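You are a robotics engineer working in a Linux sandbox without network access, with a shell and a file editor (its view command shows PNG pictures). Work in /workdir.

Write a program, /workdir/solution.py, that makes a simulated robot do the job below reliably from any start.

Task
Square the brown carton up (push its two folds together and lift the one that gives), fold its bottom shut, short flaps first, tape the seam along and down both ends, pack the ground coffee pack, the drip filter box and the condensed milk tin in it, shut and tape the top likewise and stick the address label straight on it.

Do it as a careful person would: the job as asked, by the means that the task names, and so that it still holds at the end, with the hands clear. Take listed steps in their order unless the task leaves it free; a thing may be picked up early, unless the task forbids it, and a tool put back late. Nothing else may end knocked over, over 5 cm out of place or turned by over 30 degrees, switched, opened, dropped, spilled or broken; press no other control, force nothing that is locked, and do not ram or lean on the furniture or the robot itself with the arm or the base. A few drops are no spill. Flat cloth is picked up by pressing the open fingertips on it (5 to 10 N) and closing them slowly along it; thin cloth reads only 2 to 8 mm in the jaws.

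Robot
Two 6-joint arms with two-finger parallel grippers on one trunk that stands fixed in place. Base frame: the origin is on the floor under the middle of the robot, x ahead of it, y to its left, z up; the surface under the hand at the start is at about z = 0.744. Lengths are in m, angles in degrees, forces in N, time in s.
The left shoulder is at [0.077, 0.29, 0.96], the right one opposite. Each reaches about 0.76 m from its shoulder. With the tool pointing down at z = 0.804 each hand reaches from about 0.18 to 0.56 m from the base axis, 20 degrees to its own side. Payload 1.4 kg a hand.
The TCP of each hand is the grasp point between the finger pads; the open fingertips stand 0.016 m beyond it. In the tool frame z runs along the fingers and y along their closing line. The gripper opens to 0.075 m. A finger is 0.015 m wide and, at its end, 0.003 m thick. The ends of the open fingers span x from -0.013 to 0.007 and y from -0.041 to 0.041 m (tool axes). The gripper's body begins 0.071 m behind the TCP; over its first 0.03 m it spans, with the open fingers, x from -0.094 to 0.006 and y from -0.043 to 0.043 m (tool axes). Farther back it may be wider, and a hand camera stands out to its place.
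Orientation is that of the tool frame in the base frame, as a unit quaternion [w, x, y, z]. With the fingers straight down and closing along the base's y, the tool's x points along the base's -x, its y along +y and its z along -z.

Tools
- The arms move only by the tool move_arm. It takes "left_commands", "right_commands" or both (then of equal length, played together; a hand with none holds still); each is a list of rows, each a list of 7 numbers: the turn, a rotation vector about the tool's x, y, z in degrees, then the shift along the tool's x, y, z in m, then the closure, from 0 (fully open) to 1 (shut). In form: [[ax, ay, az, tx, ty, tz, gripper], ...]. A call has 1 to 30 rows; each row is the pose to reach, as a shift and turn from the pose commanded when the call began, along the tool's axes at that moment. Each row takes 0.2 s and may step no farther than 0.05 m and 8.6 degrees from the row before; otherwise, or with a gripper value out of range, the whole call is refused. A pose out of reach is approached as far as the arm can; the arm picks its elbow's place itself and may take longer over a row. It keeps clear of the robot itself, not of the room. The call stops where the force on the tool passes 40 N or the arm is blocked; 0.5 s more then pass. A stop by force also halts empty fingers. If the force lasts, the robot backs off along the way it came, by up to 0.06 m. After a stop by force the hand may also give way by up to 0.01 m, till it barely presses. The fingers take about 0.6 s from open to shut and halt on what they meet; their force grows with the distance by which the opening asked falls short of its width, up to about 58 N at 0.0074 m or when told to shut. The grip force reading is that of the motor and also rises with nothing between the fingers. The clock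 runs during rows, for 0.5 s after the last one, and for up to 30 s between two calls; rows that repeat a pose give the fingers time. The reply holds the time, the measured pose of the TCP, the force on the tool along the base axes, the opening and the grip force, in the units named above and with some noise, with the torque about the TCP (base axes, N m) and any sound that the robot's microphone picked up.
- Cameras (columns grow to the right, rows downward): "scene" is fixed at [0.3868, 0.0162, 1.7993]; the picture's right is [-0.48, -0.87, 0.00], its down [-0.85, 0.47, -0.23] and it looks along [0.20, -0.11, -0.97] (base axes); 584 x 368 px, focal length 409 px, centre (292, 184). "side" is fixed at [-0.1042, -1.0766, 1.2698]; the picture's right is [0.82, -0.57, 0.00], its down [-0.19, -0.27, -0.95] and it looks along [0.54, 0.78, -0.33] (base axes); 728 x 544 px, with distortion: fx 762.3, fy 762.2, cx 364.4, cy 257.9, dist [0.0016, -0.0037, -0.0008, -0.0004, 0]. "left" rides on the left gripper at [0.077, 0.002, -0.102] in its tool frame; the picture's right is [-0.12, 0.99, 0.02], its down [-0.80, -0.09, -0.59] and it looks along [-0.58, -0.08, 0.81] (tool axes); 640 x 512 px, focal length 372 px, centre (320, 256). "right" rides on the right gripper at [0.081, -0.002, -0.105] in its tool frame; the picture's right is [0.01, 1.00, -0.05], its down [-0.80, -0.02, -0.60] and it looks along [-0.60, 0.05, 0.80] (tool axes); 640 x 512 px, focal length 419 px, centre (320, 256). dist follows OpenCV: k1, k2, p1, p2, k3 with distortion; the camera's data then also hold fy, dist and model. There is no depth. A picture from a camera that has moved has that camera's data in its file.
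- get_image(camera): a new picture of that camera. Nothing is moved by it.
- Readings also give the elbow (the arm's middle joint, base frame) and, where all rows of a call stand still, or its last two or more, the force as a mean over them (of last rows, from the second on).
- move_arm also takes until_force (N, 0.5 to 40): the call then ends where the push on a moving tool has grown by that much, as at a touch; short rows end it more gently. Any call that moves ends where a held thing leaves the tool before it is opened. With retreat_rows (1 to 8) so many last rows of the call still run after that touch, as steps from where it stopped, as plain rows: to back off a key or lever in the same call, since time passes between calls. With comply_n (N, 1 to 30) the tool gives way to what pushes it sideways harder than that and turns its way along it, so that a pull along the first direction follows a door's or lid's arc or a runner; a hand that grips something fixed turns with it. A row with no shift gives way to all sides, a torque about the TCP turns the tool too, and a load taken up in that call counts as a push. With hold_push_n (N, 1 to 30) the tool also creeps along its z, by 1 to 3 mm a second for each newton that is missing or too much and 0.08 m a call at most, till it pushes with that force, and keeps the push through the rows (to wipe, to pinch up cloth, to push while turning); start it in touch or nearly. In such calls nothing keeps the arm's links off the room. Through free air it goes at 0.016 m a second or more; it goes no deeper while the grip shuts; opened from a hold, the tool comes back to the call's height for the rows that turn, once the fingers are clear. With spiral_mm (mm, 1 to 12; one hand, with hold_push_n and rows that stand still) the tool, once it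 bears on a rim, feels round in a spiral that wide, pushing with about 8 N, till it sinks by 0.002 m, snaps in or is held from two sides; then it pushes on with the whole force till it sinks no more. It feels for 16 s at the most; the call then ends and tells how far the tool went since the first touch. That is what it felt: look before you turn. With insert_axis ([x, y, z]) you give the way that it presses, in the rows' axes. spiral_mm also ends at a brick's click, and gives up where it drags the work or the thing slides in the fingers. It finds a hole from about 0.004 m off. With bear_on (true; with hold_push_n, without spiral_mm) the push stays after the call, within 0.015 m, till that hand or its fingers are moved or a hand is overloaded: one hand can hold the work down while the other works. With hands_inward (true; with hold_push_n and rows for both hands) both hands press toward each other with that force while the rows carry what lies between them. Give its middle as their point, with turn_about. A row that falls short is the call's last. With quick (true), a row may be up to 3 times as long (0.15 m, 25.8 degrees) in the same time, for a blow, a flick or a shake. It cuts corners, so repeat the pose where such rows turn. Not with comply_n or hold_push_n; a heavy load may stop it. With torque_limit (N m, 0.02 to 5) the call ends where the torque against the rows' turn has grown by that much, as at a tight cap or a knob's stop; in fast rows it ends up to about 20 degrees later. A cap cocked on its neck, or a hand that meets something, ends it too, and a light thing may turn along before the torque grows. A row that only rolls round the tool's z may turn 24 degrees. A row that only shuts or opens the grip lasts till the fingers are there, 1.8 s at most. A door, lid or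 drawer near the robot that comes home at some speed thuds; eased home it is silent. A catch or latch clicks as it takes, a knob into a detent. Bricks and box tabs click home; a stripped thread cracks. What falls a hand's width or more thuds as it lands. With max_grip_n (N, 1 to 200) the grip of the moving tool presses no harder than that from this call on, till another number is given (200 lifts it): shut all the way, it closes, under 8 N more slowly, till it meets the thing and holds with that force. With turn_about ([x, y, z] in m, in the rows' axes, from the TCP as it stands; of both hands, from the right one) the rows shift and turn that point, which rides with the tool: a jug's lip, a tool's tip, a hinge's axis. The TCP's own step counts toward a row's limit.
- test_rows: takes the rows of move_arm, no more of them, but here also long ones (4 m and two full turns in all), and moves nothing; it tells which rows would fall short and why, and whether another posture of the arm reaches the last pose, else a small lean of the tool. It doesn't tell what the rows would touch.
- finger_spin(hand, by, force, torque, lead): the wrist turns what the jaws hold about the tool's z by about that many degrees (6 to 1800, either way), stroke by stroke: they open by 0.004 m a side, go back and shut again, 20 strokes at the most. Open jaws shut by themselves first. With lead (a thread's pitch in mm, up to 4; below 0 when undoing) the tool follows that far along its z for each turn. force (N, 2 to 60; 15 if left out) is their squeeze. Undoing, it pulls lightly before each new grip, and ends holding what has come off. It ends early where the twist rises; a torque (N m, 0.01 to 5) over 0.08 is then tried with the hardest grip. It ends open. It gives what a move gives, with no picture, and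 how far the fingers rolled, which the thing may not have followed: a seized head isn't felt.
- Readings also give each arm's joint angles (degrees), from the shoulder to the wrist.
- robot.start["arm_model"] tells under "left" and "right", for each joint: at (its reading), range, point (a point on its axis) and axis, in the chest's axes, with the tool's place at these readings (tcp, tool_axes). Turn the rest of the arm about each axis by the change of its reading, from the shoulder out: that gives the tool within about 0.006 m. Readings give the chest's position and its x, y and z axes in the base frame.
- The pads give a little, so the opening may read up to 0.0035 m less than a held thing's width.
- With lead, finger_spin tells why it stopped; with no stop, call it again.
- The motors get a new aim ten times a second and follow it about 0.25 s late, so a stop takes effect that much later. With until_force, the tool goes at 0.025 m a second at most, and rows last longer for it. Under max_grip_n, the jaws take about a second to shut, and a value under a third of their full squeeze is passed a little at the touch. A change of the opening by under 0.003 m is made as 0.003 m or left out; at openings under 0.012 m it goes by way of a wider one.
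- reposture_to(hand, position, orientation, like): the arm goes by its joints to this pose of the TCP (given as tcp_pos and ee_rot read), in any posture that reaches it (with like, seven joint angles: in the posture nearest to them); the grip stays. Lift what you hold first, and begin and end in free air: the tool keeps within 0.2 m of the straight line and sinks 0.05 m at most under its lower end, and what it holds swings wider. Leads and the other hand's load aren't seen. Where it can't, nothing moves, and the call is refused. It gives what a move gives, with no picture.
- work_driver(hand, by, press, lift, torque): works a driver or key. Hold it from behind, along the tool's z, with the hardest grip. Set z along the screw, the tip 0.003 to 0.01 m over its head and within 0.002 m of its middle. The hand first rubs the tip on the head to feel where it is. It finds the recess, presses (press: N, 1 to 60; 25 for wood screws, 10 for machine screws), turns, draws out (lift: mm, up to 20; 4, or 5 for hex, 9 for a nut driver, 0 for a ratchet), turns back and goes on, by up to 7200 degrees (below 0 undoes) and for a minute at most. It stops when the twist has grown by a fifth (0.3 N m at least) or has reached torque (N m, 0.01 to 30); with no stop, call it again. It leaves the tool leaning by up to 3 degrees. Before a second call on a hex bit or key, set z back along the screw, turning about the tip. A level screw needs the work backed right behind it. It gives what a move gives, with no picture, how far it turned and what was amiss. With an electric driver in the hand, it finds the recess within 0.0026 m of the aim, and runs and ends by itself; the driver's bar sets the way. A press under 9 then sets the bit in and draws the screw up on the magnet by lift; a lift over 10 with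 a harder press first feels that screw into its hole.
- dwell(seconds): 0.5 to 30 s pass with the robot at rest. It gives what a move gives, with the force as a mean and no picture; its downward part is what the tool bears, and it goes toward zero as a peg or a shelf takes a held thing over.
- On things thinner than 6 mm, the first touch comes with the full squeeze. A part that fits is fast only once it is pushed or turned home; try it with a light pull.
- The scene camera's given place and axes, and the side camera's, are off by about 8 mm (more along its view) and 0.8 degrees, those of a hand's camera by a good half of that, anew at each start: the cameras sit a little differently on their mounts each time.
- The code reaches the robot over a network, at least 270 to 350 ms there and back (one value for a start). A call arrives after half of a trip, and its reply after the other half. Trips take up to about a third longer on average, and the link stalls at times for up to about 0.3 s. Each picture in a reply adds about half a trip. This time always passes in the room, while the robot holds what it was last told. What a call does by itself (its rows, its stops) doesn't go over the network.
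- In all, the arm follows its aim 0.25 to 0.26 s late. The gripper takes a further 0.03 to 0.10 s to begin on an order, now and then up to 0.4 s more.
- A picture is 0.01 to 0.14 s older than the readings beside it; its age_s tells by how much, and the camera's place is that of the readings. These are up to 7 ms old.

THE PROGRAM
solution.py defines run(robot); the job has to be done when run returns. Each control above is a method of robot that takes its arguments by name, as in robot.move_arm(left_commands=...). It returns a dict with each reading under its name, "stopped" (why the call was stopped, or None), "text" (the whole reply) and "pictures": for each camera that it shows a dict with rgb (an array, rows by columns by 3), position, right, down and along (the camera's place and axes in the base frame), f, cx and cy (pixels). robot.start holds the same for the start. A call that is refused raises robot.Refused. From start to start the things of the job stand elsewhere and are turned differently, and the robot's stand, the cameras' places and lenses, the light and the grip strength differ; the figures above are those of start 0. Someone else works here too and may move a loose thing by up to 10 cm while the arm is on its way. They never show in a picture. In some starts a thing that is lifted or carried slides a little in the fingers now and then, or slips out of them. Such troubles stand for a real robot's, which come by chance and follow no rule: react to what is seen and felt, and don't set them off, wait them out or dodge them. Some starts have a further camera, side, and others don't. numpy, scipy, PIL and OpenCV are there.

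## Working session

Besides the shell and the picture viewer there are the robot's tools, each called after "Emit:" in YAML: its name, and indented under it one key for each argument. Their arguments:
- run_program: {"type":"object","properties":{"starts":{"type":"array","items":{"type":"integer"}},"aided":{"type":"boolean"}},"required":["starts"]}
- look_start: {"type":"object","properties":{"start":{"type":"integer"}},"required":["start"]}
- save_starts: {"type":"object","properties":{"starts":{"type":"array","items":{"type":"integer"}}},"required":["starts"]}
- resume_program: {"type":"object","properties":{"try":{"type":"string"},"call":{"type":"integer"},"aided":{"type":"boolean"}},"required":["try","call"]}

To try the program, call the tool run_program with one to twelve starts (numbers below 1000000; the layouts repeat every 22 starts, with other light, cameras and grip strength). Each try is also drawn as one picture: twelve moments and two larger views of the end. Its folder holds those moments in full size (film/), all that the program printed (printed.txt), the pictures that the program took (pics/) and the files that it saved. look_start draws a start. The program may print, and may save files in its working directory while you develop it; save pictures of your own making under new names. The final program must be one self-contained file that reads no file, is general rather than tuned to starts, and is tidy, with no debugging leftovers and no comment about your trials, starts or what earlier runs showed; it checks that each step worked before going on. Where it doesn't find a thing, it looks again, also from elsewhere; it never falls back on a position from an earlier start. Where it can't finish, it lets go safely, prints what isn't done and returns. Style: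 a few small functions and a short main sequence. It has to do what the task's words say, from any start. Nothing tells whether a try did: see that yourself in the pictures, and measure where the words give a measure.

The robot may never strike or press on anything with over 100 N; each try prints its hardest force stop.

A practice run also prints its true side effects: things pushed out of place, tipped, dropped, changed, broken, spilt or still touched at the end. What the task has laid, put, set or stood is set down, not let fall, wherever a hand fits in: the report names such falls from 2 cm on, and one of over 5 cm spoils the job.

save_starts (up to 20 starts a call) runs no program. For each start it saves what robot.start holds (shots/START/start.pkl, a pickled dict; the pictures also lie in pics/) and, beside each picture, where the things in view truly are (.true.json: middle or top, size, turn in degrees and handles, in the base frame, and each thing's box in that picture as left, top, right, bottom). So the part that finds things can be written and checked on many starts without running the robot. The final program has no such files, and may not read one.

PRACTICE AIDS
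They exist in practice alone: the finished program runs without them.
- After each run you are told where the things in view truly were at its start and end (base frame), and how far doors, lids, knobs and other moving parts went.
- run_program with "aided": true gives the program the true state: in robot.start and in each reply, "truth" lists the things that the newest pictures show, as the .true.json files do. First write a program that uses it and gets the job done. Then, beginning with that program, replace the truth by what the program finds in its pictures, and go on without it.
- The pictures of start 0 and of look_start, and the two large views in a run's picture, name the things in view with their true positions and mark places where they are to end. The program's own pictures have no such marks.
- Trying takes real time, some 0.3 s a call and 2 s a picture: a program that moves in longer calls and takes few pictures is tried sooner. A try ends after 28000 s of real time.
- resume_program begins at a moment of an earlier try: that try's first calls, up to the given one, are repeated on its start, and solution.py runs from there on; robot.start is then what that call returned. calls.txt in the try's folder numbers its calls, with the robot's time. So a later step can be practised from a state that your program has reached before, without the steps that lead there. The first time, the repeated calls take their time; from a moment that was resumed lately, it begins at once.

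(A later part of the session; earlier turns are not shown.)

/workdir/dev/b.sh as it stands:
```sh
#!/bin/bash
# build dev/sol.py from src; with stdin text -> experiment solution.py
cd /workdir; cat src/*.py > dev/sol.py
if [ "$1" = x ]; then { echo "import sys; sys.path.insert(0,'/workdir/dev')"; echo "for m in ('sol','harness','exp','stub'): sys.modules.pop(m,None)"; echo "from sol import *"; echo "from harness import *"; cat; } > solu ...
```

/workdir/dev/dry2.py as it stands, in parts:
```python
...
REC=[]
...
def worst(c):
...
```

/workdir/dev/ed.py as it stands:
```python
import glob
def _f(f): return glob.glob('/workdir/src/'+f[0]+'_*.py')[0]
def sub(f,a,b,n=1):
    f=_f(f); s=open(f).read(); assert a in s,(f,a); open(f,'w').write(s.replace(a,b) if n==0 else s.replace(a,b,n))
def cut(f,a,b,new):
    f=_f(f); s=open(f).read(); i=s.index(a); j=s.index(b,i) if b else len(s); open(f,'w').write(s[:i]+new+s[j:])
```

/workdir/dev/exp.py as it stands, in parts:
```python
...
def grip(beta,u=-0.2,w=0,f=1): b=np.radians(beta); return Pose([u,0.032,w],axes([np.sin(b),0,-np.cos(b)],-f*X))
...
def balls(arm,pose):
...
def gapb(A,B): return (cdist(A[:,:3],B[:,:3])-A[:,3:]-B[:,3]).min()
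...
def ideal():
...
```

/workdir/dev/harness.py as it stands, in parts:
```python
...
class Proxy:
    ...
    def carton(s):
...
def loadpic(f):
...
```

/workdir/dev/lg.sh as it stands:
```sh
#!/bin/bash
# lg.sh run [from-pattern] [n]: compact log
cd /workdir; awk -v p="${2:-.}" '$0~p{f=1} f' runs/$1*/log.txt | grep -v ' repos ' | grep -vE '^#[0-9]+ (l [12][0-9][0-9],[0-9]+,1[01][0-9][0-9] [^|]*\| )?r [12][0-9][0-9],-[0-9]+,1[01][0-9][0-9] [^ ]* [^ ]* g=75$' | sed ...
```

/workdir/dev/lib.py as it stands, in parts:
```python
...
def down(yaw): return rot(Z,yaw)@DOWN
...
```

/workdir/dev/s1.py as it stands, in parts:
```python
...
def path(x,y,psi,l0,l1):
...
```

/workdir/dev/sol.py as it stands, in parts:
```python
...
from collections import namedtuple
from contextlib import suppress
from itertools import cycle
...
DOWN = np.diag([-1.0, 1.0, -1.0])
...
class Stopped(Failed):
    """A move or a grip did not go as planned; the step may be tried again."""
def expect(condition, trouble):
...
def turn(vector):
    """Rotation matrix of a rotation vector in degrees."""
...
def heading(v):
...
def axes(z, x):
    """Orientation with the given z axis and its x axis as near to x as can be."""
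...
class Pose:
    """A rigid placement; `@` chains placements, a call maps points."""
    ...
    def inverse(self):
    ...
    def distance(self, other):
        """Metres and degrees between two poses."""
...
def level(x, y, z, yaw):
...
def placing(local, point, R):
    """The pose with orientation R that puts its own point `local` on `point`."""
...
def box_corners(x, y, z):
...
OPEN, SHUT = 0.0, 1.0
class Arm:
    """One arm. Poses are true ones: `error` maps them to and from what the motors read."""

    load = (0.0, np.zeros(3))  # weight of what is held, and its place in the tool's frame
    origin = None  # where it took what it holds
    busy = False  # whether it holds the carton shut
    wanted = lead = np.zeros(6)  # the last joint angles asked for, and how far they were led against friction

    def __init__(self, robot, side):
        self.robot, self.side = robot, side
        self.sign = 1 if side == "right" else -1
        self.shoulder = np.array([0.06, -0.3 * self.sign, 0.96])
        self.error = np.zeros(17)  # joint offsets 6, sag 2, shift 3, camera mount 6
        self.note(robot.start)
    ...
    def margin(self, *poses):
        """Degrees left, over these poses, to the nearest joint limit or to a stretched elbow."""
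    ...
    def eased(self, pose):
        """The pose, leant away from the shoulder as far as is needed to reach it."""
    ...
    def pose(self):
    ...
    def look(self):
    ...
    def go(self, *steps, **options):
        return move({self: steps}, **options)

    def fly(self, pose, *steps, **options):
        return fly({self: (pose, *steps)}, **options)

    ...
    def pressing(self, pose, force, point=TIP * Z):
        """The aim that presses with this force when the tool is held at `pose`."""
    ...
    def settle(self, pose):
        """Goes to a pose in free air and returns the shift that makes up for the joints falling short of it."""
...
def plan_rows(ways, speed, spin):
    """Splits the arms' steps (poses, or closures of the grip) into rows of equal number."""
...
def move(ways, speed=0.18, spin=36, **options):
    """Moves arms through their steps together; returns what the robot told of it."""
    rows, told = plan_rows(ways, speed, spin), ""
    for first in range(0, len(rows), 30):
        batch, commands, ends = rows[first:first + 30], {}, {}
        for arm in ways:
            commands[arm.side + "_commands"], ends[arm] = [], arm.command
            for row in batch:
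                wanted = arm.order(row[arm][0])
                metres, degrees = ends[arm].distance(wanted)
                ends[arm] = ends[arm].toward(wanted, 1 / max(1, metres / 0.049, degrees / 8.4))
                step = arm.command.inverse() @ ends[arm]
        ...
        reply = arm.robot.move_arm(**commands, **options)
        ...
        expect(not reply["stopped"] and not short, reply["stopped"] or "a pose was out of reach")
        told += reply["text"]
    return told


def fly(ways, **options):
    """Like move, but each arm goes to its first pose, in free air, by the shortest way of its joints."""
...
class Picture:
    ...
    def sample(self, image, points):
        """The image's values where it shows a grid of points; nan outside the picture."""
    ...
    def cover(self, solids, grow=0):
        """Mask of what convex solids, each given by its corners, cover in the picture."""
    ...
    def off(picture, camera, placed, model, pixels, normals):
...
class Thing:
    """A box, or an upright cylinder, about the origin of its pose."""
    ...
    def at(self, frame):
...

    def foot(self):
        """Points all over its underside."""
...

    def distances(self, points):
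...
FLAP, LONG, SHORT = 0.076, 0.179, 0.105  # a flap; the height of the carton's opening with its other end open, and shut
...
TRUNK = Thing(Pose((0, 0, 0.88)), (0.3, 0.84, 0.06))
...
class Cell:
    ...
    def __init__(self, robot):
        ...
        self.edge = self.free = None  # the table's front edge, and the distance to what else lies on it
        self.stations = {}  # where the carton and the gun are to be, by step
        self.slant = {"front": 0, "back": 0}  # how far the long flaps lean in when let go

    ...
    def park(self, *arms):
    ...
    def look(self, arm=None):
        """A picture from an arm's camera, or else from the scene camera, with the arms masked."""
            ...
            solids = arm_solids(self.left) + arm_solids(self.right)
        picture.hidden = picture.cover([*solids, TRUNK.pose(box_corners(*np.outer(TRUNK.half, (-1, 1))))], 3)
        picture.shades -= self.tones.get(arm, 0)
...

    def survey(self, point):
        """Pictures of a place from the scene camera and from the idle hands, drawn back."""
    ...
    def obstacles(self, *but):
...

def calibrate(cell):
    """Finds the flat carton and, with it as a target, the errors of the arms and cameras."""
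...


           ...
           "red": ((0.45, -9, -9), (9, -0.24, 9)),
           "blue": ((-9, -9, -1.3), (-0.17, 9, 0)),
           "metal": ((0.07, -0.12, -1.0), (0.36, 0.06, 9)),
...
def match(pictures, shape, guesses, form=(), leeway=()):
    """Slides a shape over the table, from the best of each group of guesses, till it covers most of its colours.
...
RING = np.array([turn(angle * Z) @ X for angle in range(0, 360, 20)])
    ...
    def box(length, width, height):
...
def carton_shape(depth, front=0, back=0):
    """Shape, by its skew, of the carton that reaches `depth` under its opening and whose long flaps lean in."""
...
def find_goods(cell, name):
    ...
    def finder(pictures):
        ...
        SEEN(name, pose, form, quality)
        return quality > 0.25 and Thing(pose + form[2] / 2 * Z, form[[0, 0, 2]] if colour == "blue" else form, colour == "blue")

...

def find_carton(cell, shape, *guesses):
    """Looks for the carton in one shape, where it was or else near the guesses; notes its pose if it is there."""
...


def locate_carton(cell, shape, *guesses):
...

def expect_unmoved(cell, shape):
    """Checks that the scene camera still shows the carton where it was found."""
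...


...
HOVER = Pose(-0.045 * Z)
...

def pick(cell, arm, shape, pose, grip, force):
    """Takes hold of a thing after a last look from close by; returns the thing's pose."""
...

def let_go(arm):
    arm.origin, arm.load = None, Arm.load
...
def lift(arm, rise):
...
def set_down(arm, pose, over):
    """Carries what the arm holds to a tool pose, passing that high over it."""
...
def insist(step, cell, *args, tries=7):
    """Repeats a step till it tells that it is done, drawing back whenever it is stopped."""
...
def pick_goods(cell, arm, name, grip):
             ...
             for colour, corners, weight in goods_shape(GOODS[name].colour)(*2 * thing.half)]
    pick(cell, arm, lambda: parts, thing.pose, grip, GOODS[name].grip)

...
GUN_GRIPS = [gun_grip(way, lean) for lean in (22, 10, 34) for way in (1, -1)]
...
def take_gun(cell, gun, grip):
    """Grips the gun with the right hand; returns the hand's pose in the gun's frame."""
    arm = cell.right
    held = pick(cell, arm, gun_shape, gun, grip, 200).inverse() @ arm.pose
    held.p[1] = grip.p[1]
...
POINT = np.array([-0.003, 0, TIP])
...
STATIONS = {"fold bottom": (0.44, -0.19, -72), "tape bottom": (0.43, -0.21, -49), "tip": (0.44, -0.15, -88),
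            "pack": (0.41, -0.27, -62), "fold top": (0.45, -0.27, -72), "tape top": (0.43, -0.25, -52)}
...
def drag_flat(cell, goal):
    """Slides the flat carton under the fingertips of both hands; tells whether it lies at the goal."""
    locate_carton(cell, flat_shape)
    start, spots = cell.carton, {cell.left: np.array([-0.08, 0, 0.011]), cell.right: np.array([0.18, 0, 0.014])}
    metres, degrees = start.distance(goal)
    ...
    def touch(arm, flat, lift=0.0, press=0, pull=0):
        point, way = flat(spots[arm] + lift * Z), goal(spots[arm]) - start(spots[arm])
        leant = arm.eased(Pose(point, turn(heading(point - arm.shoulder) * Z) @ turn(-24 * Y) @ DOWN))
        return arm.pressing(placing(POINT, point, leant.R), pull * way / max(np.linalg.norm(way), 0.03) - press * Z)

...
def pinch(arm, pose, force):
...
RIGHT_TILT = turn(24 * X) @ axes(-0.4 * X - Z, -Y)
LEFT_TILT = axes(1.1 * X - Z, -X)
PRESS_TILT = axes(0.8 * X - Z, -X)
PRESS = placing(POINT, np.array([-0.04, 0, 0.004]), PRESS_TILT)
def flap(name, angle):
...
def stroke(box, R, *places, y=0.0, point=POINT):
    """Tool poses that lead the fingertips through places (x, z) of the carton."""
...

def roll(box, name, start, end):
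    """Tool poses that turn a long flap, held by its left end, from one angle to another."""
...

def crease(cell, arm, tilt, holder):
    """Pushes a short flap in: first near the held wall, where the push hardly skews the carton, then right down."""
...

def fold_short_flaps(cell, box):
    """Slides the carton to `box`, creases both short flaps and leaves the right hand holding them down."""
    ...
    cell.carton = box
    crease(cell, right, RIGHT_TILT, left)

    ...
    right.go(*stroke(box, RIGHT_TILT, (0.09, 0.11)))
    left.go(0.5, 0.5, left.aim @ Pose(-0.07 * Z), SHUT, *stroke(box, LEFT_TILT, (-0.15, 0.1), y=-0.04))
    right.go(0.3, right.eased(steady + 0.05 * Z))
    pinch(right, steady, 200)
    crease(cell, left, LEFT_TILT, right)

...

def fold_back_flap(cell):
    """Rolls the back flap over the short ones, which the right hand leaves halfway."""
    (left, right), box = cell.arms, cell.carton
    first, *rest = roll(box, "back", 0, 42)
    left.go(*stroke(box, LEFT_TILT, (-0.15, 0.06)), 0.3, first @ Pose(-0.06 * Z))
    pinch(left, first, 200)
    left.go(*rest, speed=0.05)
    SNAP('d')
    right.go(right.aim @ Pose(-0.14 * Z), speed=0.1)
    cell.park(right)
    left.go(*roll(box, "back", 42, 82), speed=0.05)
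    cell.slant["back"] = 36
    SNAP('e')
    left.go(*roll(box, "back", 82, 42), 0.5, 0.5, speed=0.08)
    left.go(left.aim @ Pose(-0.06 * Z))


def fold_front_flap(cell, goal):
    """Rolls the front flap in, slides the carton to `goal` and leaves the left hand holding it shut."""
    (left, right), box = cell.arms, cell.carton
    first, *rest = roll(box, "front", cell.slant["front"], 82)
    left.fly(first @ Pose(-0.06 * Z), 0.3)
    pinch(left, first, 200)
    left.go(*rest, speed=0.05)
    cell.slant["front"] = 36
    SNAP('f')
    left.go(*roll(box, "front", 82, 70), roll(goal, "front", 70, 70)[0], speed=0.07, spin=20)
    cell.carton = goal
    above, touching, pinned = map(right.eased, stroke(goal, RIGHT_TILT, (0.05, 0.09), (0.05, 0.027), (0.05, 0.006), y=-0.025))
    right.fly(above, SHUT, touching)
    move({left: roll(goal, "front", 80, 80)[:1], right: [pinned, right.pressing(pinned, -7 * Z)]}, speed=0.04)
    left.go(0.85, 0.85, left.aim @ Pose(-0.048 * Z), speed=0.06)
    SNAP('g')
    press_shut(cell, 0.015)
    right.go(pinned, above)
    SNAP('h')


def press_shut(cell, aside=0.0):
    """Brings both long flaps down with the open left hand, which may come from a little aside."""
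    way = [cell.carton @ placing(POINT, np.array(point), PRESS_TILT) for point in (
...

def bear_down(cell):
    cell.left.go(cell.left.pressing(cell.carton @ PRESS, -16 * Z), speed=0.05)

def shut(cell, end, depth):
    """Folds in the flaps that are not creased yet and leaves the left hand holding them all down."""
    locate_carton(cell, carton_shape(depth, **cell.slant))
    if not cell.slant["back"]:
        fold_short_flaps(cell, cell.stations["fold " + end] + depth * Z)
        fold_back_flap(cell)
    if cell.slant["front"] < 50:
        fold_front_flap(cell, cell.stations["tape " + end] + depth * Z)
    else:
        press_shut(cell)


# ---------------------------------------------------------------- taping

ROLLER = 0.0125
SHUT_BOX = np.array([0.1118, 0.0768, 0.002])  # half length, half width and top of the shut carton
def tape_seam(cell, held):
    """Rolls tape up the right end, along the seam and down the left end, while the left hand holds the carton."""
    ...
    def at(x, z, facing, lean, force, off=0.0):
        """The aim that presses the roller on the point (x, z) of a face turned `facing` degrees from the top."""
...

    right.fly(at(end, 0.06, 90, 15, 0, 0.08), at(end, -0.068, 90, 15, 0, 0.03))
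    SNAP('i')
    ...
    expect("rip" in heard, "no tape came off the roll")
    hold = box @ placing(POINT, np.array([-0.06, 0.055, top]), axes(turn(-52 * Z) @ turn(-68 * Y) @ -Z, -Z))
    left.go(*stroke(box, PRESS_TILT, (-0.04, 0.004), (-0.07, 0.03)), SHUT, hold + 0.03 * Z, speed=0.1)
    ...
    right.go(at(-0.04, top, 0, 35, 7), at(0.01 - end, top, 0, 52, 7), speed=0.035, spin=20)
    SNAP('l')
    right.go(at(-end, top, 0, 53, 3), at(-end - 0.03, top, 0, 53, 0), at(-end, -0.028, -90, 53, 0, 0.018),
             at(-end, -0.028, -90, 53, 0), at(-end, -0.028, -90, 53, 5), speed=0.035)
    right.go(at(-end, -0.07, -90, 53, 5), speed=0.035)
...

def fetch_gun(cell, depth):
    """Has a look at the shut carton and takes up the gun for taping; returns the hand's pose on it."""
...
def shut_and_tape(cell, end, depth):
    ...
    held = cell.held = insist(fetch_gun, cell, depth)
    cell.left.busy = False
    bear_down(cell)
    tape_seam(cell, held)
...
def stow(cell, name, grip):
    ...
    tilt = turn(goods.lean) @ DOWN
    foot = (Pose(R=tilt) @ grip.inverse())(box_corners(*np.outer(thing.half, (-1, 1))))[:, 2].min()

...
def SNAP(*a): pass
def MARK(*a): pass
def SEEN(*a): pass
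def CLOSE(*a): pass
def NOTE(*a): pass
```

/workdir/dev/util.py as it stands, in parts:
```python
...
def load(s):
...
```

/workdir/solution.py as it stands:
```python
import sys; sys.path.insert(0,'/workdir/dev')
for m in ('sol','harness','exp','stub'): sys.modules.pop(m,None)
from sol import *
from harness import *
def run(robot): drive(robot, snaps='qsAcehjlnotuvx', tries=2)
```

```bash
cd /workdir/dev; cat > /tmp/a.py <<'E'
import sys; sys.path.insert(0,'/workdir/dev')
from tr import *
import sol
from exp import ideal,balls,gapb
c=ideal(); L,R=c.arms
def tg(a,P): B=balls(a,P); return (TRUNK.distances(B[8:-2,:3])-B[8:-2,3]).min()*1000
for st,depth in (("tape bottom",LONG),("tape top",SHORT),("fold bottom",LONG),("fold top",SHORT)):
 for back in (0,.02,.04):
  x,y,yaw=STATIONS[st]; box=level(x-back,y,.744+depth,yaw)
  P=sol.roll(box,'front',0,82); P=[P[0]@Pose(-.06*Z)]+P+[P[-1]@Pose(-.048*Z)]
  print(st,back,' '.join(f'm{L.margin(p):.0f}/t{tg(L,p):.0f}' for p in P))
E
python3 /tmp/a.py; cd ..; dev/lg.sh 072_start0 '^#44[0-9]' 50
```

```text
tape bottom 0 m54/t30 m66/t51 m61/t52 m56/t54 m45/t55 m32/t56 m17/t56 m11/t38
tape bottom 0.02 m53/t21 m64/t32 m59/t34 m54/t35 m44/t36 m30/t36 m15/t36 m9/t19
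tape bottom 0.04 m52/t20 m62/t15 m57/t16 m52/t17 m43/t18 m29/t18 m13/t17 m7/t2
tape top 0 m54/t19 m55/t54 m51/t56 m44/t58 m35/t60 m23/t61 m12/t62 m3/t45
tape top 0.02 m52/t-1 m55/t34 m50/t36 m43/t38 m33/t40 m21/t41 m9/t42 m1/t25
tape top 0.04 m51/t-21 m54/t14 m49/t16 m42/t18 m31/t20 m19/t21 m7/t22 m-2/t5
fold bottom 0 m46/t113 m55/t126 m57/t128 m47/t131 m39/t132 m33/t134 m29/t134 m25/t134
fold bottom 0.02 m43/t94 m52/t106 m56/t109 m49/t111 m41/t113 m35/t114 m26/t114 m23/t114
fold bottom 0.04 m40/t76 m49/t86 m52/t89 m51/t91 m43/t93 m37/t94 m23/t94 m20/t95
fold top 0 m54/t116 m55/t120 m57/t137 m54/t139 m46/t141 m40/t143 m29/t138 m24/t143
fold top 0.02 m51/t96 m54/t108 m55/t117 m52/t119 m47/t121 m37/t123 m26/t123 m20/t123
fold top 0.04 m48/t76 m52/t94 m53/t97 m50/t99 m44/t101 m34/t103 m22/t103 m17/t103
#441 l 471,-97,916 d=-3,5,-6/2 F=0,-1,2 g=52
#442 l 492,-155,905 d=1,1,1/1 F=-2,3,1 g=2
#443 l 461,-164,899 d=7,4,9/6 F=2,6,10 g=7
#444 r 405,-336,964 d=2,0,0/1 F=0,1,-1 g=74
#445 r 223,-358,1116 d=0,0,-1/0 F=0,0,2 g=74
#446 l 435,-175,853 d=-2,-1,-2/2 F=-2,1,2 g=2
   e [520,-245,797 yaw -68 tilt 90] ftf=79 ltf=89 rtf=89
#448 l 454,-168,888 d=0,0,-1/0 F=0,0,-3 g=38
#449 l 424,-119,899 d=0,-1,-4/1 F=2,-2,-1 g=38
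#450 l 327,-148,922 d=-3,0,-1/1 F=1,0,-3 g=52
#451 l 349,-203,906 d=2,0,1/1 F=-3,5,2 g=2
#452 l 407,-185,854 d=5,1,-1/3 F=-3,3,3 g=2
#453 l 351,-186,865 d=-2,1,-2/1 F=3,-3,-1 g=2
#454 r 434,-314,886 d=-4,1,0/1 F=-1,0,0 g=0
#455 l 354,-184,850 d=-2,2,-7/2 F=-1,-1,0 g=3 | r 439,-313,868 d=2,7,10/3 F=2,-4,23 g=0
#456 l 338,-140,857 d=-2,0,-3/2 F=0,-2,-4 g=11
#457 l 409,-205,942 d=1,-6,4/2 F=-3,5,-1 g=75
#459 l 410,-207,868 d=12,2,6/3 F=0,2,5 g=75
#460 l 407,-202,853 d=34,-28,35/11 F=-1,2,24 g=75
#461 r 441,-311,949 d=3,3,0/1 F=2,0,-2 g=0
   h [478,-211,796 yaw -58 tilt 90] btf=90 ftf=75 ltf=90 rtf=90
MARK shut_top 462
  SEEN red ta 561,-550 32  q=0.83 err 3,3/2
  SEEN carton 419,-248 -58 -1 q=0.94 err -2,1,2/0 [478,-211,796 yaw -58 tilt 90] btf=90 ftf=76 ltf=90 rtf=90
#469 r 504,-605,869 d=-2,1,0/0 F=-1,2,1 g=75
#471 r 505,-606,808 d=-1,-1,0/1 F=0,0,2 g=75
  CLOSE -1,-6 1 q=0.67
#473 r 518,-600,769 d=0,-2,2/0 F=-3,3,2 g=75
#474 r 519,-600,768 d=1,-2,1/0 F=3,-6,3 g=22
#475 r 521,-600,937 d=3,-2,4/1 F=1,0,-6 g=22
#476 l 412,-202,856 d=45,-34,37/15 F=3,0,15 g=75
#477 r 520,-402,1114 d=0,-1,6/1 F=4,-3,-1 g=22
#478 r 490,-358,979 d=-4,1,-1/1 F=0,-1,-2 g=22
#480 r 470,-325,1062 d=4,-4,7/3 F=4,-3,-2 g=22 rip, snap, rip
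#481 r 457,-313,1063 d=24,-32,21/16 F=8,-9,-5 g=22
   j [474,-212,796 yaw -59 tilt 90] btf=90 ftf=68 ltf=90 rtf=90
      roller 106,-15,16 axis -5,-57,2 lean 18 gun err 2,-13,-1
#483 l 433,-150,883 d=-6,3,1/5 F=-8,3,2 g=2 snap
#484 l 428,-158,860 d=-3,-28,55/13 F=4,-11,27 g=4
#485 r 333,-117,1022 d=6,-8,11/6 F=3,-1,-4 g=22
#486 r 292,-50,1001 d=2,-13,5/7 F=0,-6,-3 g=22
   l [322,-134,743 yaw -107 tilt 25] btf=70 ftf=45 ltf=88 rtf=88
      roller -98,-11,7 axis -1,-57,2 lean 52 gun err -1,0,-4
#488 r 287,-50,974 d=2,-7,9/5 F=2,0,1 g=22
#489 r 287,-65,947 d=3,-21,25/15 F=0,1,14 g=22
   n [322,-133,743 yaw -107 tilt 26] btf=60 ftf=44 ltf=88 rtf=88
      roller -43,-48,19 axis -8,-56,4 lean 75 gun err 2,-3,1
#491 r 309,-81,966 d=9,-27,18/15 F=2,-2,2 g=22
#492 r 295,-45,1108 d=1,-1,6/1 F=0,0,-7 g=22
   o [309,-119,735 yaw -108 tilt 28] btf=50 ftf=38 ltf=87 rtf=87
```

```bash
cd /workdir; for d in runs/072_start{0,1,4,8} runs/07[01]*; do echo $d; grep -E 'rip|snap' $d/log.txt | grep -v -E 'drip|grip' | sed -E 's/^(#[0-9]+).*heard: /\1 /' | tr '\n' ';'; echo; done; dev/lg.sh 072_start8 'MARK shut_bottom' 34; ls runs/072_start8 | grep -E '^(29|54)[0-9].*png'
```

```text
runs/072_start0
#229 rip, rip;#230 rip, rip;#232 rip;#234 rip, rip, rip, rip;#235 rip, rip;#237 rip;#238 rip;#241 snap;#480 rip, snap, rip;#483 snap;
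runs/072_start1
#304 rip, rip;#305 rip, rip;#309 rip, rip, rip, rip;#310 rip, rip;#312 rip;#313 rip;#316 snap;#553 rip, snap, rip;#554 rip, rip;#558 rip, rip, rip;#559 rip, rip;#561 rip;#562 rip, snap, rip;#565 snap;
runs/072_start4
#277 rip;#278 rip, rip;#280 rip;#282 rip, rip, rip, rip;#283 rip, rip;#285 rip;#286 rip;#289 snap;#509 rip, snap, rip;#510 rip, rip;#514 rip, rip, rip, rip, rip;#515 rip;#517 rip;#518 rip, snap, rip;#520 rip;#521 snap;
runs/072_start8
#269 rip, rip;#270 rip, rip;#274 rip, rip, rip, rip;#275 rip, rip;#277 rip;#278 rip;#281 snap;#516 rip, snap, rip;#517 rip, rip;#521 rip, rip, rip, rip, rip;#522 rip, rip;#524 rip;#525 rip, snap, rip;#528 snap;
runs/070_start42
#224 rip, rip;#225 rip;#229 rip, rip, rip, rip, rip;#230 rip;#232 rip;#233 rip;#236 snap;
runs/071_start42
#481 rip, rip;#485 rip, rip, rip;#486 rip, rip;#488 rip;#492 snap;
MARK shut_bottom 250
  SEEN red ta 545,-607 25  q=0.92 err 2,0/2 old
  SEEN carton 432,-213 -48 0 q=0.96 err 0,2,3/1 [382,-268,867 yaw -49 tilt 90] bbf=85 btf=-2 ftf=4 ltf=1 lw=89
#257 r 482,-655,868 d=-2,0,1/0 F=-5,8,-1 g=75
#259 r 484,-654,808 d=-1,1,2/1 F=1,0,2 g=75
#260 r 484,-655,806 d=-1,1,1/1 F=-4,6,1 g=75
  CLOSE 6,-1 2 q=0.79
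#262 r 504,-644,765 d=0,-2,1/1 F=-3,3,2 g=75
#263 r 504,-645,764 d=0,-2,1/0 F=3,-4,5 g=22
#264 r 506,-643,1010 d=2,0,7/1 F=1,0,-6 g=22
#265 l 401,-170,924 d=25,-24,35/10 F=-1,6,22 g=75
#266 r 555,-346,1191 d=-3,1,10/2 F=-4,1,-8 g=22
#267 r 521,-310,1053 d=-3,0,0/1 F=4,-3,-3 g=22
#269 r 492,-278,1133 d=1,-1,7/2 F=4,-1,-1 g=22 rip, rip
#270 r 463,-243,1128 d=8,-1,14/4 F=2,-1,-1 g=22 rip, rip
   j [380,-270,867 yaw -49 tilt 90] bbf=88 btf=-4 ltf=1 lw=89
      roller 29,-6,7 axis -1,-57,1 lean 5 gun err 7,3,9
#272 l 439,-115,954 d=2,1,-1/1 F=-5,3,-1 g=0
#273 l 440,-119,921 d=12,-21,44/13 F=0,1,19 g=0
#274 r 328,-91,1103 d=9,-3,22/6 F=0,0,3 g=22 rip, rip, rip, rip
#275 r 272,-26,1073 d=1,-1,7/2 F=0,-1,-2 g=22 rip, rip
   l [383,-268,867 yaw -49 tilt 90] bbf=88 ltf=1 lw=89
      roller -117,1,-2 axis 1,-57,0 lean 49 gun err 2,3,3
#277 r 262,-16,1040 d=-5,13,4/6 F=-6,6,-1 g=22 rip
#278 r 264,-15,1001 d=-3,15,7/6 F=-7,4,1 g=22 rip
   n [383,-268,867 yaw -49 tilt 90] bbf=88 ltf=1 lw=89
      roller -114,-1,-59 axis -1,-57,0 lean 55 gun err -2,5,3
#280 r 286,-39,1028 d=2,0,7/1 F=0,0,-7 g=22
#281 r 278,-29,1182 d=1,2,8/2 F=-1,-2,-7 g=22 snap
   o [387,-270,867 yaw -48 tilt 90] bbf=88 ltf=1 lw=89
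      roller -186,8,68 axis 0,-57,-2 lean 25 gun err 2,-1,3
#283 l 477,-86,970 d=3,-2,6/2 F=-5,1,-1 g=0
#284 l 221,298,1112 d=2,-2,1/1 F=0,-1,2 g=0
#286 r 555,-350,1190 d=-2,-2,9/2 F=-4,3,-10 g=22
294_p_scene.png
295_p_left.png
296_p_right.png
298_p_scene.png
299_p_left.png
540_p_scene.png
541_p_left.png
542_p_right.png
544_p_scene.png
545_p_left.png
546_p_right.png
547_p_scene.png
548_p_right.png
```

```bash
cd /workdir; cat dev/mont.py; cat > /tmp/a.py <<'E'
import sys; sys.path.insert(0,'/workdir/dev')
from p1 import *
def unrolled(pic,box):
    s,y=np.meshgrid(np.arange(-.2,.2,.001),np.arange(.06,-.06,-.001))
    P=np.stack([np.clip(s,-.1118,.1118),y,.002-np.maximum(np.abs(s)-.1118,0)],-1)
    n=np.where((np.abs(s)>.1118)[...,None],np.sign(s)[...,None]*X,Z)@box.R.T
    W=box(P); vis=((pic.pose.p-W)*n).sum(-1)>0.02
    return np.uint8(np.nan_to_num(pic.sample(pic.rgb,W)).clip(0,255)*vis[...,None])[...,::-1]
rows=[]
for run,ns in (('072_start8',(296,542)),('072_start1',(329,578)),('072_start4',(304,536)),('072_start0',(254,))):
    for n in ns:
        c=pickle.loads(pickle.load(open(f'/workdir/runs/{run}/st/state_{n}.pkl','rb'))['cell'])
        rows.append(np.hstack([unrolled(loadpic(glob.glob(f'/workdir/runs/{run}/{n-2+k}_*.pkl')[0])[0],c.carton) for k in range(3)]))
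cv2.imwrite('/workdir/pics/m.png',np.vstack(rows))
E
python3 /tmp/a.py
```

```text
import sys,glob,cv2,numpy as np,os
# usage: mont.py run cols width patterns...
run=sorted(glob.glob(f'/workdir/runs/{sys.argv[1]}*'))[-1]; cols=int(sys.argv[2]); W=int(sys.argv[3])
fs=[f for pat in sys.argv[4:] for f in sorted(glob.glob(f'{run}/{pat}.png'))]
ims=[]
cv2.imwrite('/workdir/pics/m.png',np.zeros((8,8,3),np.uint8))
for f in fs:
    im=cv2.imread(f); c=os.environ.get('CROP')
    if c and 'side' in f: x0,y0,x1,y1=map(int,c.split(',')); im=im[y0:y1,x0:x1]
    k=W/im.shape[1]; im=cv2.resize(im,(W,int(im.shape[0]*k)),interpolation=cv2.INTER_AREA if k<1 else cv2.INTER_CUBIC)
    cv2.putText(im,os.path.basename(f)[:-4],(3,14),0,0.5,(0,255,255),1); ims.append(im)
rows=[]
for i in range(0,len(ims),cols):
    r=ims[i:i+cols]; H=max(x.shape[0] for x in r)
    r=[np.pad(x,((0,H-x.shape[0]),(0,0),(0,0))) for x in r]+[np.zeros((H,W,3),np.uint8)]*(cols-len(r))
    rows.append(np.hstack(r))
cv2.imwrite('/workdir/pics/m.png',np.vstack(rows)); print(run,len(fs))
```

View /workdir/pics/m.png

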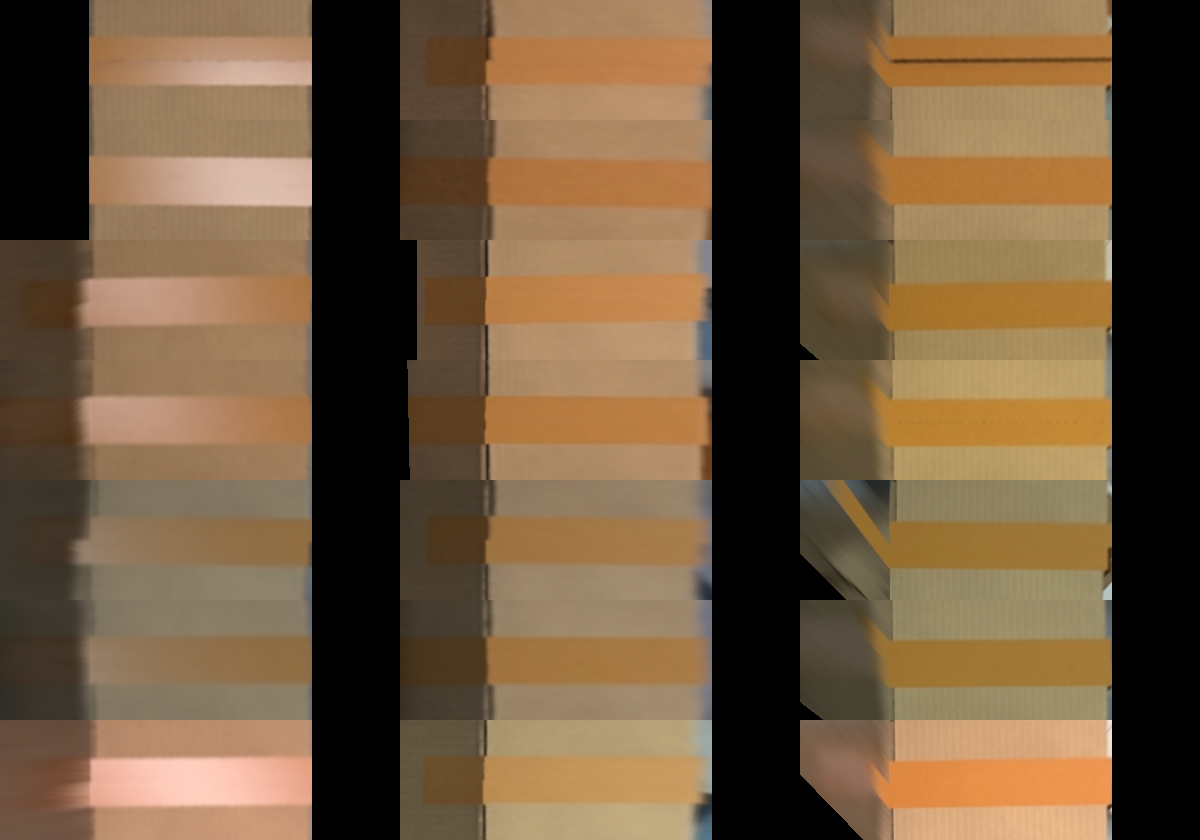

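```bash
cd /workdir/dev; cat > /tmp/e.py <<'E'
import sys; sys.path.insert(0,'/workdir/dev')
from ed import *
# --- folding
cut('j','def crease(','def fold_short_flaps','''def crease(cell, arm, tilt, holder, *strokes):
    """Pushes a short flap in by strokes of (y, angles); near the held wall, the push hardly skews the carton."""
    box, hold = cell.carton, holder.aim

    def tip(angle, y, off=0.003, force=0):
        face = box @ flap(arm.side, angle)
        return arm.pressing(placing(POINT, face((arm.sign * y, -off, 0.06 - angle / 4400)), box.R @ tilt), force * face.R[:, 1])

    for y, angles in strokes * 2:
        move({arm: [tip(angles[0], y, 0.025), *[tip(angle, y, force=6) for angle in angles]],
              holder: [hold, *[holder.pressing(hold, 4 * np.cos(np.radians(angle)) * arm.sign * box.R[:, 0]) for angle in angles]]},
             speed=0.06)
        SNAP('A')
        cell.carton = box + (holder.pose(POINT) - hold(POINT)) * [1, 1, 0]
        x, _, z = cell.carton.inverse()(arm.pose(POINT))
        if abs(x) < 0.082 and z < 0.015:
            return
        move({arm: [tip(45, y, 0.01), tip(10, y, 0.02)], holder: [hold]}, speed=0.09)
    raise Stopped(f"the {arm.side} short flap jams")


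''')
sub('j','''        move({arm: [tip(45, y, 0.01), tip(10, y, 0.02)], holder: [hold]}, speed=0.09)''','''        move({arm: [tip(angles[-1] / 2, y, 0.01), tip(10, y, 0.02)], holder: [hold]}, speed=0.09)''')
sub('j','crease(cell, right, RIGHT_TILT, left)','crease(cell, right, RIGHT_TILT, left, (-0.04, range(0, 37, 12)), (-0.005, range(10, 86, 15)))')
sub('j','crease(cell, left, LEFT_TILT, right)','crease(cell, left, LEFT_TILT, right, (-0.057, range(0, 85, 12)))')
sub('j','LEFT_TILT = axes(1.1 * X - Z, -X)','LEFT_TILT = axes((1.1, -0.55, -1), -Z) @ turn(-20 * Z)')
sub('j','(-0.15, 0.1), y=-0.04))','(-0.15, 0.1), y=-0.05))')
cut('j','def roll(','def crease','''def roll(arm, box, name, start, end, down=3):
    """Tool poses that turn a long flap, held by its left end, between two angles and bear down lest the carton tilt."""
    way = 1 if name == "back" else -1
    hold = Pose((0.097 * way, 0, 0.057), axes((-way, 0, -0.33), -Z))
    return [arm.pressing(box @ flap(name, angle) @ hold, -down * (angle > start) * Z) for angle in np.linspace(start, end, 6)]


''')
cut('j','def fold_back_flap','def bear_down','''def fold_back_flap(cell):
    """Rolls the back flap over the short ones, which the right hand leaves halfway."""
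    (left, right), box = cell.arms, cell.carton
    first, *rest = roll(left, box, "back", 0, 42)
    left.go(*stroke(box, LEFT_TILT, (-0.15, 0.06), y=-0.05), 0.3, first @ Pose(-0.06 * Z))
    pinch(left, first, 200)
    left.go(*rest, speed=0.05)
    SNAP('d')
    right.go(right.aim @ Pose(-0.14 * Z), speed=0.1)
    cell.park(right)
    left.go(*roll(left, box, "back", 42, 82)[1:], speed=0.05)
    cell.slant["back"] = 36
    SNAP('e')
    left.go(*roll(left, box, "back", 82, 42), 0.5, 0.5, speed=0.08)
    left.go(left.aim @ Pose(-0.06 * Z))


def fold_front_flap(cell, goal, depth):
    """Slides the carton to `goal` by its front flap, rolls that in and leaves the left hand holding it shut."""
    left, right = cell.arms
    first, slid = (roll(left, box, "front", cell.slant["front"], 82)[0] for box in (cell.carton, goal))
    left.fly(first @ Pose(-0.06 * Z) + 0.05 * Z, 0.3, first @ Pose(-0.06 * Z))
    pinch(left, first, 200)
    left.go(slid, speed=0.07, spin=15)
    cell.carton = goal
    with holding(left):
        locate_carton(cell, carton_shape(depth, **cell.slant))
    box = cell.carton
    left.go(*roll(left, box, "front", cell.slant["front"], 82), speed=0.05)
    cell.slant["front"] = 36
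    SNAP('f')
    above, touching, pinned = map(right.eased, stroke(box, RIGHT_TILT, (0.05, 0.09), (0.05, 0.027), (0.05, 0.009), y=-0.028))
    right.fly(above, SHUT, touching)
    move({left: roll(left, box, "front", 80, 80)[:1], right: [pinned, right.pressing(pinned, -5 * Z)]}, speed=0.04)
    left.go(0.85, 0.85, left.aim @ Pose(-0.048 * Z), speed=0.06)
    SNAP('g')
    press_shut(cell, 0.013)
    right.go(pinned, above)
    SNAP('h')


def press_shut(cell, aside=0.0):
    """Brings both long flaps down with the open left hand, which may come from a little aside."""
    left = cell.left
    way = [cell.carton @ placing(POINT, np.array(point), PRESS_TILT) for point in (
        (-0.15, 0, 0.06), (-0.13, aside, 0.085), (-0.04, aside, 0.08), (-0.04, aside, 0.05), (-0.04, 0, 0.035))]
    left.fly(way[0], OPEN, *way[1:3])
    left.go(*way[3:], cell.carton @ PRESS, 0.3, speed=0.05)
    bear_down(cell)
    cell.slant = {"front": 65, "back": 65}


''')
cut('j','def shut(',None,'''def shut(cell, end, depth):
    """Folds in the flaps that are not creased yet and leaves the left hand holding them all down."""
    if not cell.slant["back"]:
        locate_carton(cell, carton_shape(depth))
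        fold_short_flaps(cell, cell.stations["fold " + end] + depth * Z)
        fold_back_flap(cell)
    locate_carton(cell, carton_shape(depth, **cell.slant))
    if cell.slant["front"] < 50:
        fold_front_flap(cell, cell.stations["tape " + end] + depth * Z, depth)
    else:
        press_shut(cell)


''')
sub('a','from contextlib import suppress','from contextlib import contextmanager, suppress')
sub('f','def calibrate(','''@contextmanager
def holding(arm):
    """Meanwhile the arm is left where it is, on the carton."""
    arm.busy = True
    try:
        yield
    finally:
        arm.busy = False


def calibrate(''')
sub('n','''        cell.left.busy = False
''','')
sub('b','busy = False  # whether it holds the carton shut','busy = False  # whether it holds the carton')
E
python3 /tmp/e.py; ./b.sh; cat > /tmp/a.py <<'E'
import sys; sys.path.insert(0,'/workdir/dev')
from p1 import *
for run,ns in (('072_start8',(250,498)),('072_start1',(286,536)),('072_start4',(259,490)),('072_start0',(212,462))):
    for n in ns:
        c=pickle.loads(pickle.load(open(f'/workdir/runs/{run}/st/state_{n+8}.pkl','rb'))['cell']); L=c.left
        print(run,n,[I(c.carton.inverse()(L.pose(POINT+s*.039*Y))*1000) for s in (1,-1)])
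import re
for f in sorted(glob.glob('/workdir/runs/072_start3/0[78]*_p_*.pkl'))[:9]:
    pic,c,T=loadpic(f); t=T['condensed milk tin']; g=pickle.load(open('/workdir/runs/072_start3/st/state_end.pkl','rb'))['gauge']
    m=pic.cover([np.array(t['centre'])+g+np.r_[RING*.022+.022*Z,RING*.022-.022*Z]])>0
    s=pic.shades[m&(pic.hidden==0)]
    if len(s)<5: continue
    _,lab,cen=cv2.kmeans(s*np.float32([3,3,1]),4,None,(3,20,.01),3,2)
    print(f[-16:],len(s),*[f'{I(s[lab[:,0]==k].mean(0)*100)}:{(lab==k).mean():.1f}' for k in range(4)],I(t['size']*np.array(1000)),t['tilt'])
E
python3 /tmp/a.py
```

```text
072_start8 250 ['-42,46,-5', '-41,-32,-7']
072_start8 498 ['-37,44,-2', '-31,-34,-6']
072_start1 286 ['-48,50,-3', '-41,-28,-6']
072_start1 536 ['-37,46,-3', '-34,-32,-6']
072_start4 259 ['-44,46,-4', '-41,-32,-6']
072_start4 490 ['-37,41,-5', '-34,-37,-6']
072_start0 212 ['-43,53,-4', '-38,-25,-8']
072_start0 462 ['-38,55,-3', '-29,-23,-7']
/070_p_scene.pkl 291 13,-2,0:0.7 -20,1,-78:0.1 -4,-1,-52:0.1 -40,4,-93:0.1 56,56,57 0
3/071_p_left.pkl 2260 48,-12,-102:0.1 -2,-4,-117:0.3 -51,2,-155:0.2 13,-3,-7:0.4 56,56,57 0
/072_p_right.pkl 826 -8,-1,-63:0.3 16,-2,-16:0.4 -38,4,-86:0.2 42,-11,-67:0.1 56,56,57 0
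/074_p_scene.pkl 291 -20,1,-78:0.1 13,-2,-1:0.7 -40,4,-92:0.1 -4,-2,-52:0.1 56,56,57 0
3/075_p_left.pkl 2098 13,-3,4:0.4 -3,-4,-105:0.3 49,-12,-91:0.1 -49,1,-143:0.2 56,56,57 0
/076_p_right.pkl 989 15,-2,-22:0.4 -9,-1,-73:0.3 45,-11,-72:0.1 -41,4,-95:0.1 56,56,57 0
/078_p_scene.pkl 291 -19,1,-76:0.1 13,-2,0:0.7 -38,4,-92:0.1 -4,-1,-51:0.1 56,56,57 0
3/079_p_left.pkl 3107 13,-3,-1:0.5 -51,3,-150:0.2 -14,-2,-128:0.1 9,-4,-85:0.1 56,56,57 0
/080_p_right.pkl 238 -12,0,-62:0.3 46,-12,-76:0.1 -44,5,-88:0.3 13,-3,-44:0.3 56,56,57 0
```

```bash
cd /workdir/dev; cat > /tmp/e.py <<'E'
import sys; sys.path.insert(0,'/workdir/dev')
from ed import *
# --- seeing
sub('g','"blue": ((-9, -9, -1.3)','"blue": ((-9, -9, -1.9)')
sub('g','quality > 0.25 and Thing','quality > 0.17 and Thing')
cut('g','def find_carton(','def expect_unmoved','''def find_carton(cell, shape, *guesses, least=0.68):
    """Looks for the carton in one shape, where it was or else near the guesses; notes its pose if it is there."""
    guesses = [[Pose(guess.p + shift, turn(yaw * Z) @ guess.R) for yaw in (-20, 0, 20)
                for shift in box_corners((-0.07, 0, 0.07), (-0.07, 0, 0.07), (0,))] for guess in guesses or [cell.carton]]
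    pose, skew, quality = match(cell.survey(cell.carton.p), shape, guesses, (0.0,), 1.0)
    SEEN("carton", pose, skew, quality)
    if quality > least:
        corners = shape()[0][1]
        cell.carton, cell.things["carton"] = pose, Thing(pose @ Pose((corners.min(0) + corners.max(0)) / 2), np.ptp(corners, axis=0))
    return quality > least


def locate_carton(cell, shape, *guesses):
    expect(find_carton(cell, shape, *guesses, least=0.45), "the carton does not look as it should")


''')
sub('e','''    def foot(self):''','''    def corners(self):
        return self.pose(box_corners(*np.outer(self.half, (-1, 1))))

    def foot(self):''')
sub('f','TRUNK.pose(box_corners(*np.outer(TRUNK.half, (-1, 1))))','TRUNK.corners()')
sub('l','(Pose(R=tilt) @ grip.inverse())(box_corners(*np.outer(thing.half, (-1, 1))))[:, 2].min()','thing.at(Pose(R=tilt) @ (thing.pose @ grip).inverse()).corners()[:, 2].min()')
cut('h','def pick(','def let_go','''def pick(cell, arm, name, shape, pose, grip, force):
    """Takes hold of a thing after a last look from close by; returns the thing's pose."""
    arm.fly(arm.eased(pose @ grip + 0.2 * Z), OPEN, arm.eased(pose @ grip @ HOVER + 0.06 * Z))
    shift = arm.settle(pose @ grip @ HOVER)
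    picture = cell.look(arm)
    depth = picture.pose.inverse()(pose.p)[2]
    picture.hidden |= picture.cover([thing.corners() for thing in cell.obstacles(name) if picture.pose.inverse()(thing.pose.p)[2] < depth])
    seen, _, quality = match([picture], shape, [[pose]])
    CLOSE(pose, seen, quality)
    if quality < 0.3 or (seen @ grip).distance(pose @ grip)[0] > 0.02:
        missed, cell.missed, seen = cell.missed, pose, pose
        expect(missed.distance(pose)[0] < 0.01, f"the {name} has been moved")
    elif seen.distance(pose)[1] > 10:
        seen = pose + ((seen @ grip).p - (pose @ grip).p)
    arm.go(seen @ grip @ Pose(-0.04 * Z) + shift, seen @ grip + shift, speed=0.05)
    arm.go(SHUT, SHUT, max_grip_n=force)
    expect(0.012 < arm.gap < 0.07, "the grip missed")
    arm.origin = arm.aim
    return seen


''')
sub('h','pick(cell, arm, lambda: parts','pick(cell, arm, name, lambda: parts')
sub('h','pick(cell, arm, gun_shape','pick(cell, arm, "gun", gun_shape')
sub('f','''        self.stations = {}''','''        self.missed = Pose()  # where a close look last failed to show a thing
        self.stations = {}''')
# --- taping
cut('k','    right.fly(at(end, 0.06, 90, 15, 0, 0.08), at(end, -0.068','    hold = box','''    def expect_roller(x):
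        expect(box.inverse()((right.pose @ held.inverse()).p)[0] < x + 0.025, "the gun's roller is caught")

    right.fly(at(end, 0.06, 90, 15, 0, 0.08), at(end, -0.068, 90, 15, 0, 0.03))
    SNAP('i')
    right.go(at(end, -0.068, 90, 15, 0), at(end, -0.068, 90, 15, 6), at(end, -0.012, 90, 15, 6),
             *[at(end, top, facing, 15, 1) for facing in (90, 60, 30, 0)],
             at(end - 0.01, top, 0, 15, 7), at(0.025, top, 0, 5, 7), speed=0.035)
    SNAP('j')
    expect_roller(0.025)
''')
sub('k',"""    SNAP('l')
""","""    SNAP('l')
    expect_roller(0.01 - end)
""")
cut('k','def fetch_gun',None,'''def is_taped(cell):
    """Whether the hand cameras show tape, warmer than the card beside it, along the seam and down both ends."""
    end, _, top = SHUT_BOX
    along, across = np.meshgrid(np.r_[-0.158, -0.14, -0.1:0.11:0.02, 0.14, 0.158], (-0.042, -0.012, 0.012, 0.042))
    points = cell.carton(np.stack([along.clip(-end, end), across, top - (np.abs(along) - end).clip(0)], -1))
    pictures = [cell.look(cell.left)]
    view = cell.carton @ Pose((0.18, -0.058, 0.07), turn(-40 * Z) @ axes(-Z, X))
    cell.right.fly(cell.right.eased(view + 0.04 * Z), cell.right.eased(view))
    pictures.append(cell.look(cell.right))
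    lift(cell.right, 0.04)
    contrast = [-0.5, 0.5, 0.5, -0.5] @ np.where(along < 0.07, *(picture.sample(picture.shades[..., 0], points) for picture in pictures))
    NOTE("tape", (100 * contrast).round())
    return not (contrast < 0.08).any()


def fetch_gun(cell, depth):
    """Takes up the gun for taping; returns the hand's pose on it."""
    held = take_gun(cell, insist(bring_gun, cell, "gun rest"), GUN_GRIPS[0])
    lift(cell.right, depth + 0.06)
    return held


def shut_and_tape(cell, end, depth):
    """Shuts and tapes the upper end of the carton; tells whether it is seen to be taped."""
    shape = carton_shape(depth, 90, 90)
    shut(cell, end, depth)
    MARK('shut_' + end)
    with holding(cell.left):
        locate_carton(cell, shape)
        NOTE("press", (1000 * cell.carton.inverse()(cell.left.pose(POINT))).round())
        expect(abs(cell.carton.inverse()(cell.left.pose(POINT))[1]) < 0.02, "the hand does not hold both long flaps")
        held = cell.held = insist(fetch_gun, cell, depth)
    bear_down(cell)
    tape_seam(cell, held)
    set_down(cell.right, cell.stations["gun rest"] @ held, depth + 0.06)
    locate_carton(cell, shape)
    expect(is_taped(cell), "the tape has gaps")
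    cell.slant = {"front": 0, "back": 0}
    return True


''')
sub('b','''    """Moves arms through their steps together; returns what the robot told of it."""
    rows, told = plan_rows(ways, speed, spin), ""''','''    """Moves arms through their steps together."""
    rows = plan_rows(ways, speed, spin)''')
sub('b','''        told += reply["text"]
    return told
''','')
sub('b','return move({self: steps}','move({self: steps}')
sub('b','return fly({self: (pose','fly({self: (pose')
# --- dragging
sub('i','np.array([-0.08, 0, 0.011]), cell.right: np.array([0.18, 0, 0.014])}','np.array([-0.08, 0.025, 0.011]), cell.right: np.array([0.18, 0, 0.014])}')
sub('i','''        leant = arm.eased(Pose(point, turn(heading(point - arm.shoulder) * Z) @ turn(-24 * Y) @ DOWN))
''','''        off = point - arm.shoulder
        lean = np.clip(150 * (np.hypot(*off[:2]) - 0.33), -5, 24)
        leant = arm.eased(Pose(point, turn(heading(off) * Z) @ turn(-lean * Y) @ turn(18 * arm.sign * X) @ DOWN))
''')
E
python3 /tmp/e.py; ./b.sh; cat > /tmp/a.py <<'E'
import sys; sys.path.insert(0,'/workdir/dev')
from dry2 import *
LAY=pickle.load(open('/workdir/dev/lay.pkl','rb'))
for s in range(22):
    c=LAY[s][0]; st=c.carton; out=[]
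    for goal in ((.39,-.12,-112),(.43,-.16,-88)):
        c.carton=st; sol.drag_flat(c,level(*goal[:2],c.table,goal[2]))
        m=min(gapb(*[balls(a,p) for a,p in P.items()]) for _,P,_ in REC); t=min((TRUNK.distances(B[8:-2,:3])-B[8:-2,3]).min() for _,P,_ in REC for B in [balls(c.right,P[c.right])])
        out.append(f'a{m*1000:.0f} t{t*1000:.0f} '+worst(c))
    print(s,f(st),out)
E
python3 /tmp/a.py; cat reg.py
```

```text
from p2 import *
import sol
for s in (2,4,6,7,8,9,10,11,12,14,15,19):
    run=sorted(glob.glob(f'/workdir/runs/061_start{s}'))[-1].split('/')[-1]
    P,cams,c,T=pics(run,'*_[ms]_*'); c.fixtures=[TRUNK]; c.things={'carton':FLAT.at(c.carton)}
    c.survey=lambda p:P[3:6] if p[1]>-.2 else P[:3]
    off=c.carton.p-flat_truth(T)[0]
    sol.SEEN=lambda *a:0; map_table(c); find_label(c)
    def seen(n,pose,f,q): print(s,n[:4],I((pose.p-T[n]['centre']-off)[:2]*1000),I((f-T[n]['size'])*1000),round(q,2),end=' | ')
    sol.SEEN=seen
    for lo in (-.5,-1.0):
        sol.COLOURS['metal']=((0.07,-0.12,lo),sol.COLOURS['metal'][1]); find_goods(c,'condensed milk tin')
    print()Traceback (most recent call last):
  File "/tmp/a.py", line 7, in <module>
    c.carton=st; sol.drag_flat(c,level(*goal[:2],c.table,goal[2]))
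                 ~~~~~~~~~~~~~^^^^^^^^^^^^^^^^^^^^^^^^^^^^^^^^^^^^
  File "/workdir/dev/dry2.py", line 27, in g
    def g(*a): r=o(*a); after(r,*a); return r
                 ~^^^^
  File "/workdir/dev/sol.py", line 1255, in drag_flat
    locate_carton(cell, flat_shape)
    ~~~~~~~~~~~~~^^^^^^^^^^^^^^^^^^
  File "/workdir/dev/sol.py", line 970, in locate_carton
    expect(find_carton(cell, shape, *guesses, least=0.45), "the carton does not look as it should")
           ~~~~~~~~~~~^^^^^^^^^^^^^^^^^^^^^^^^^^^^^^^^^^^
TypeError: fcarton() got an unexpected keyword argument 'least'
```

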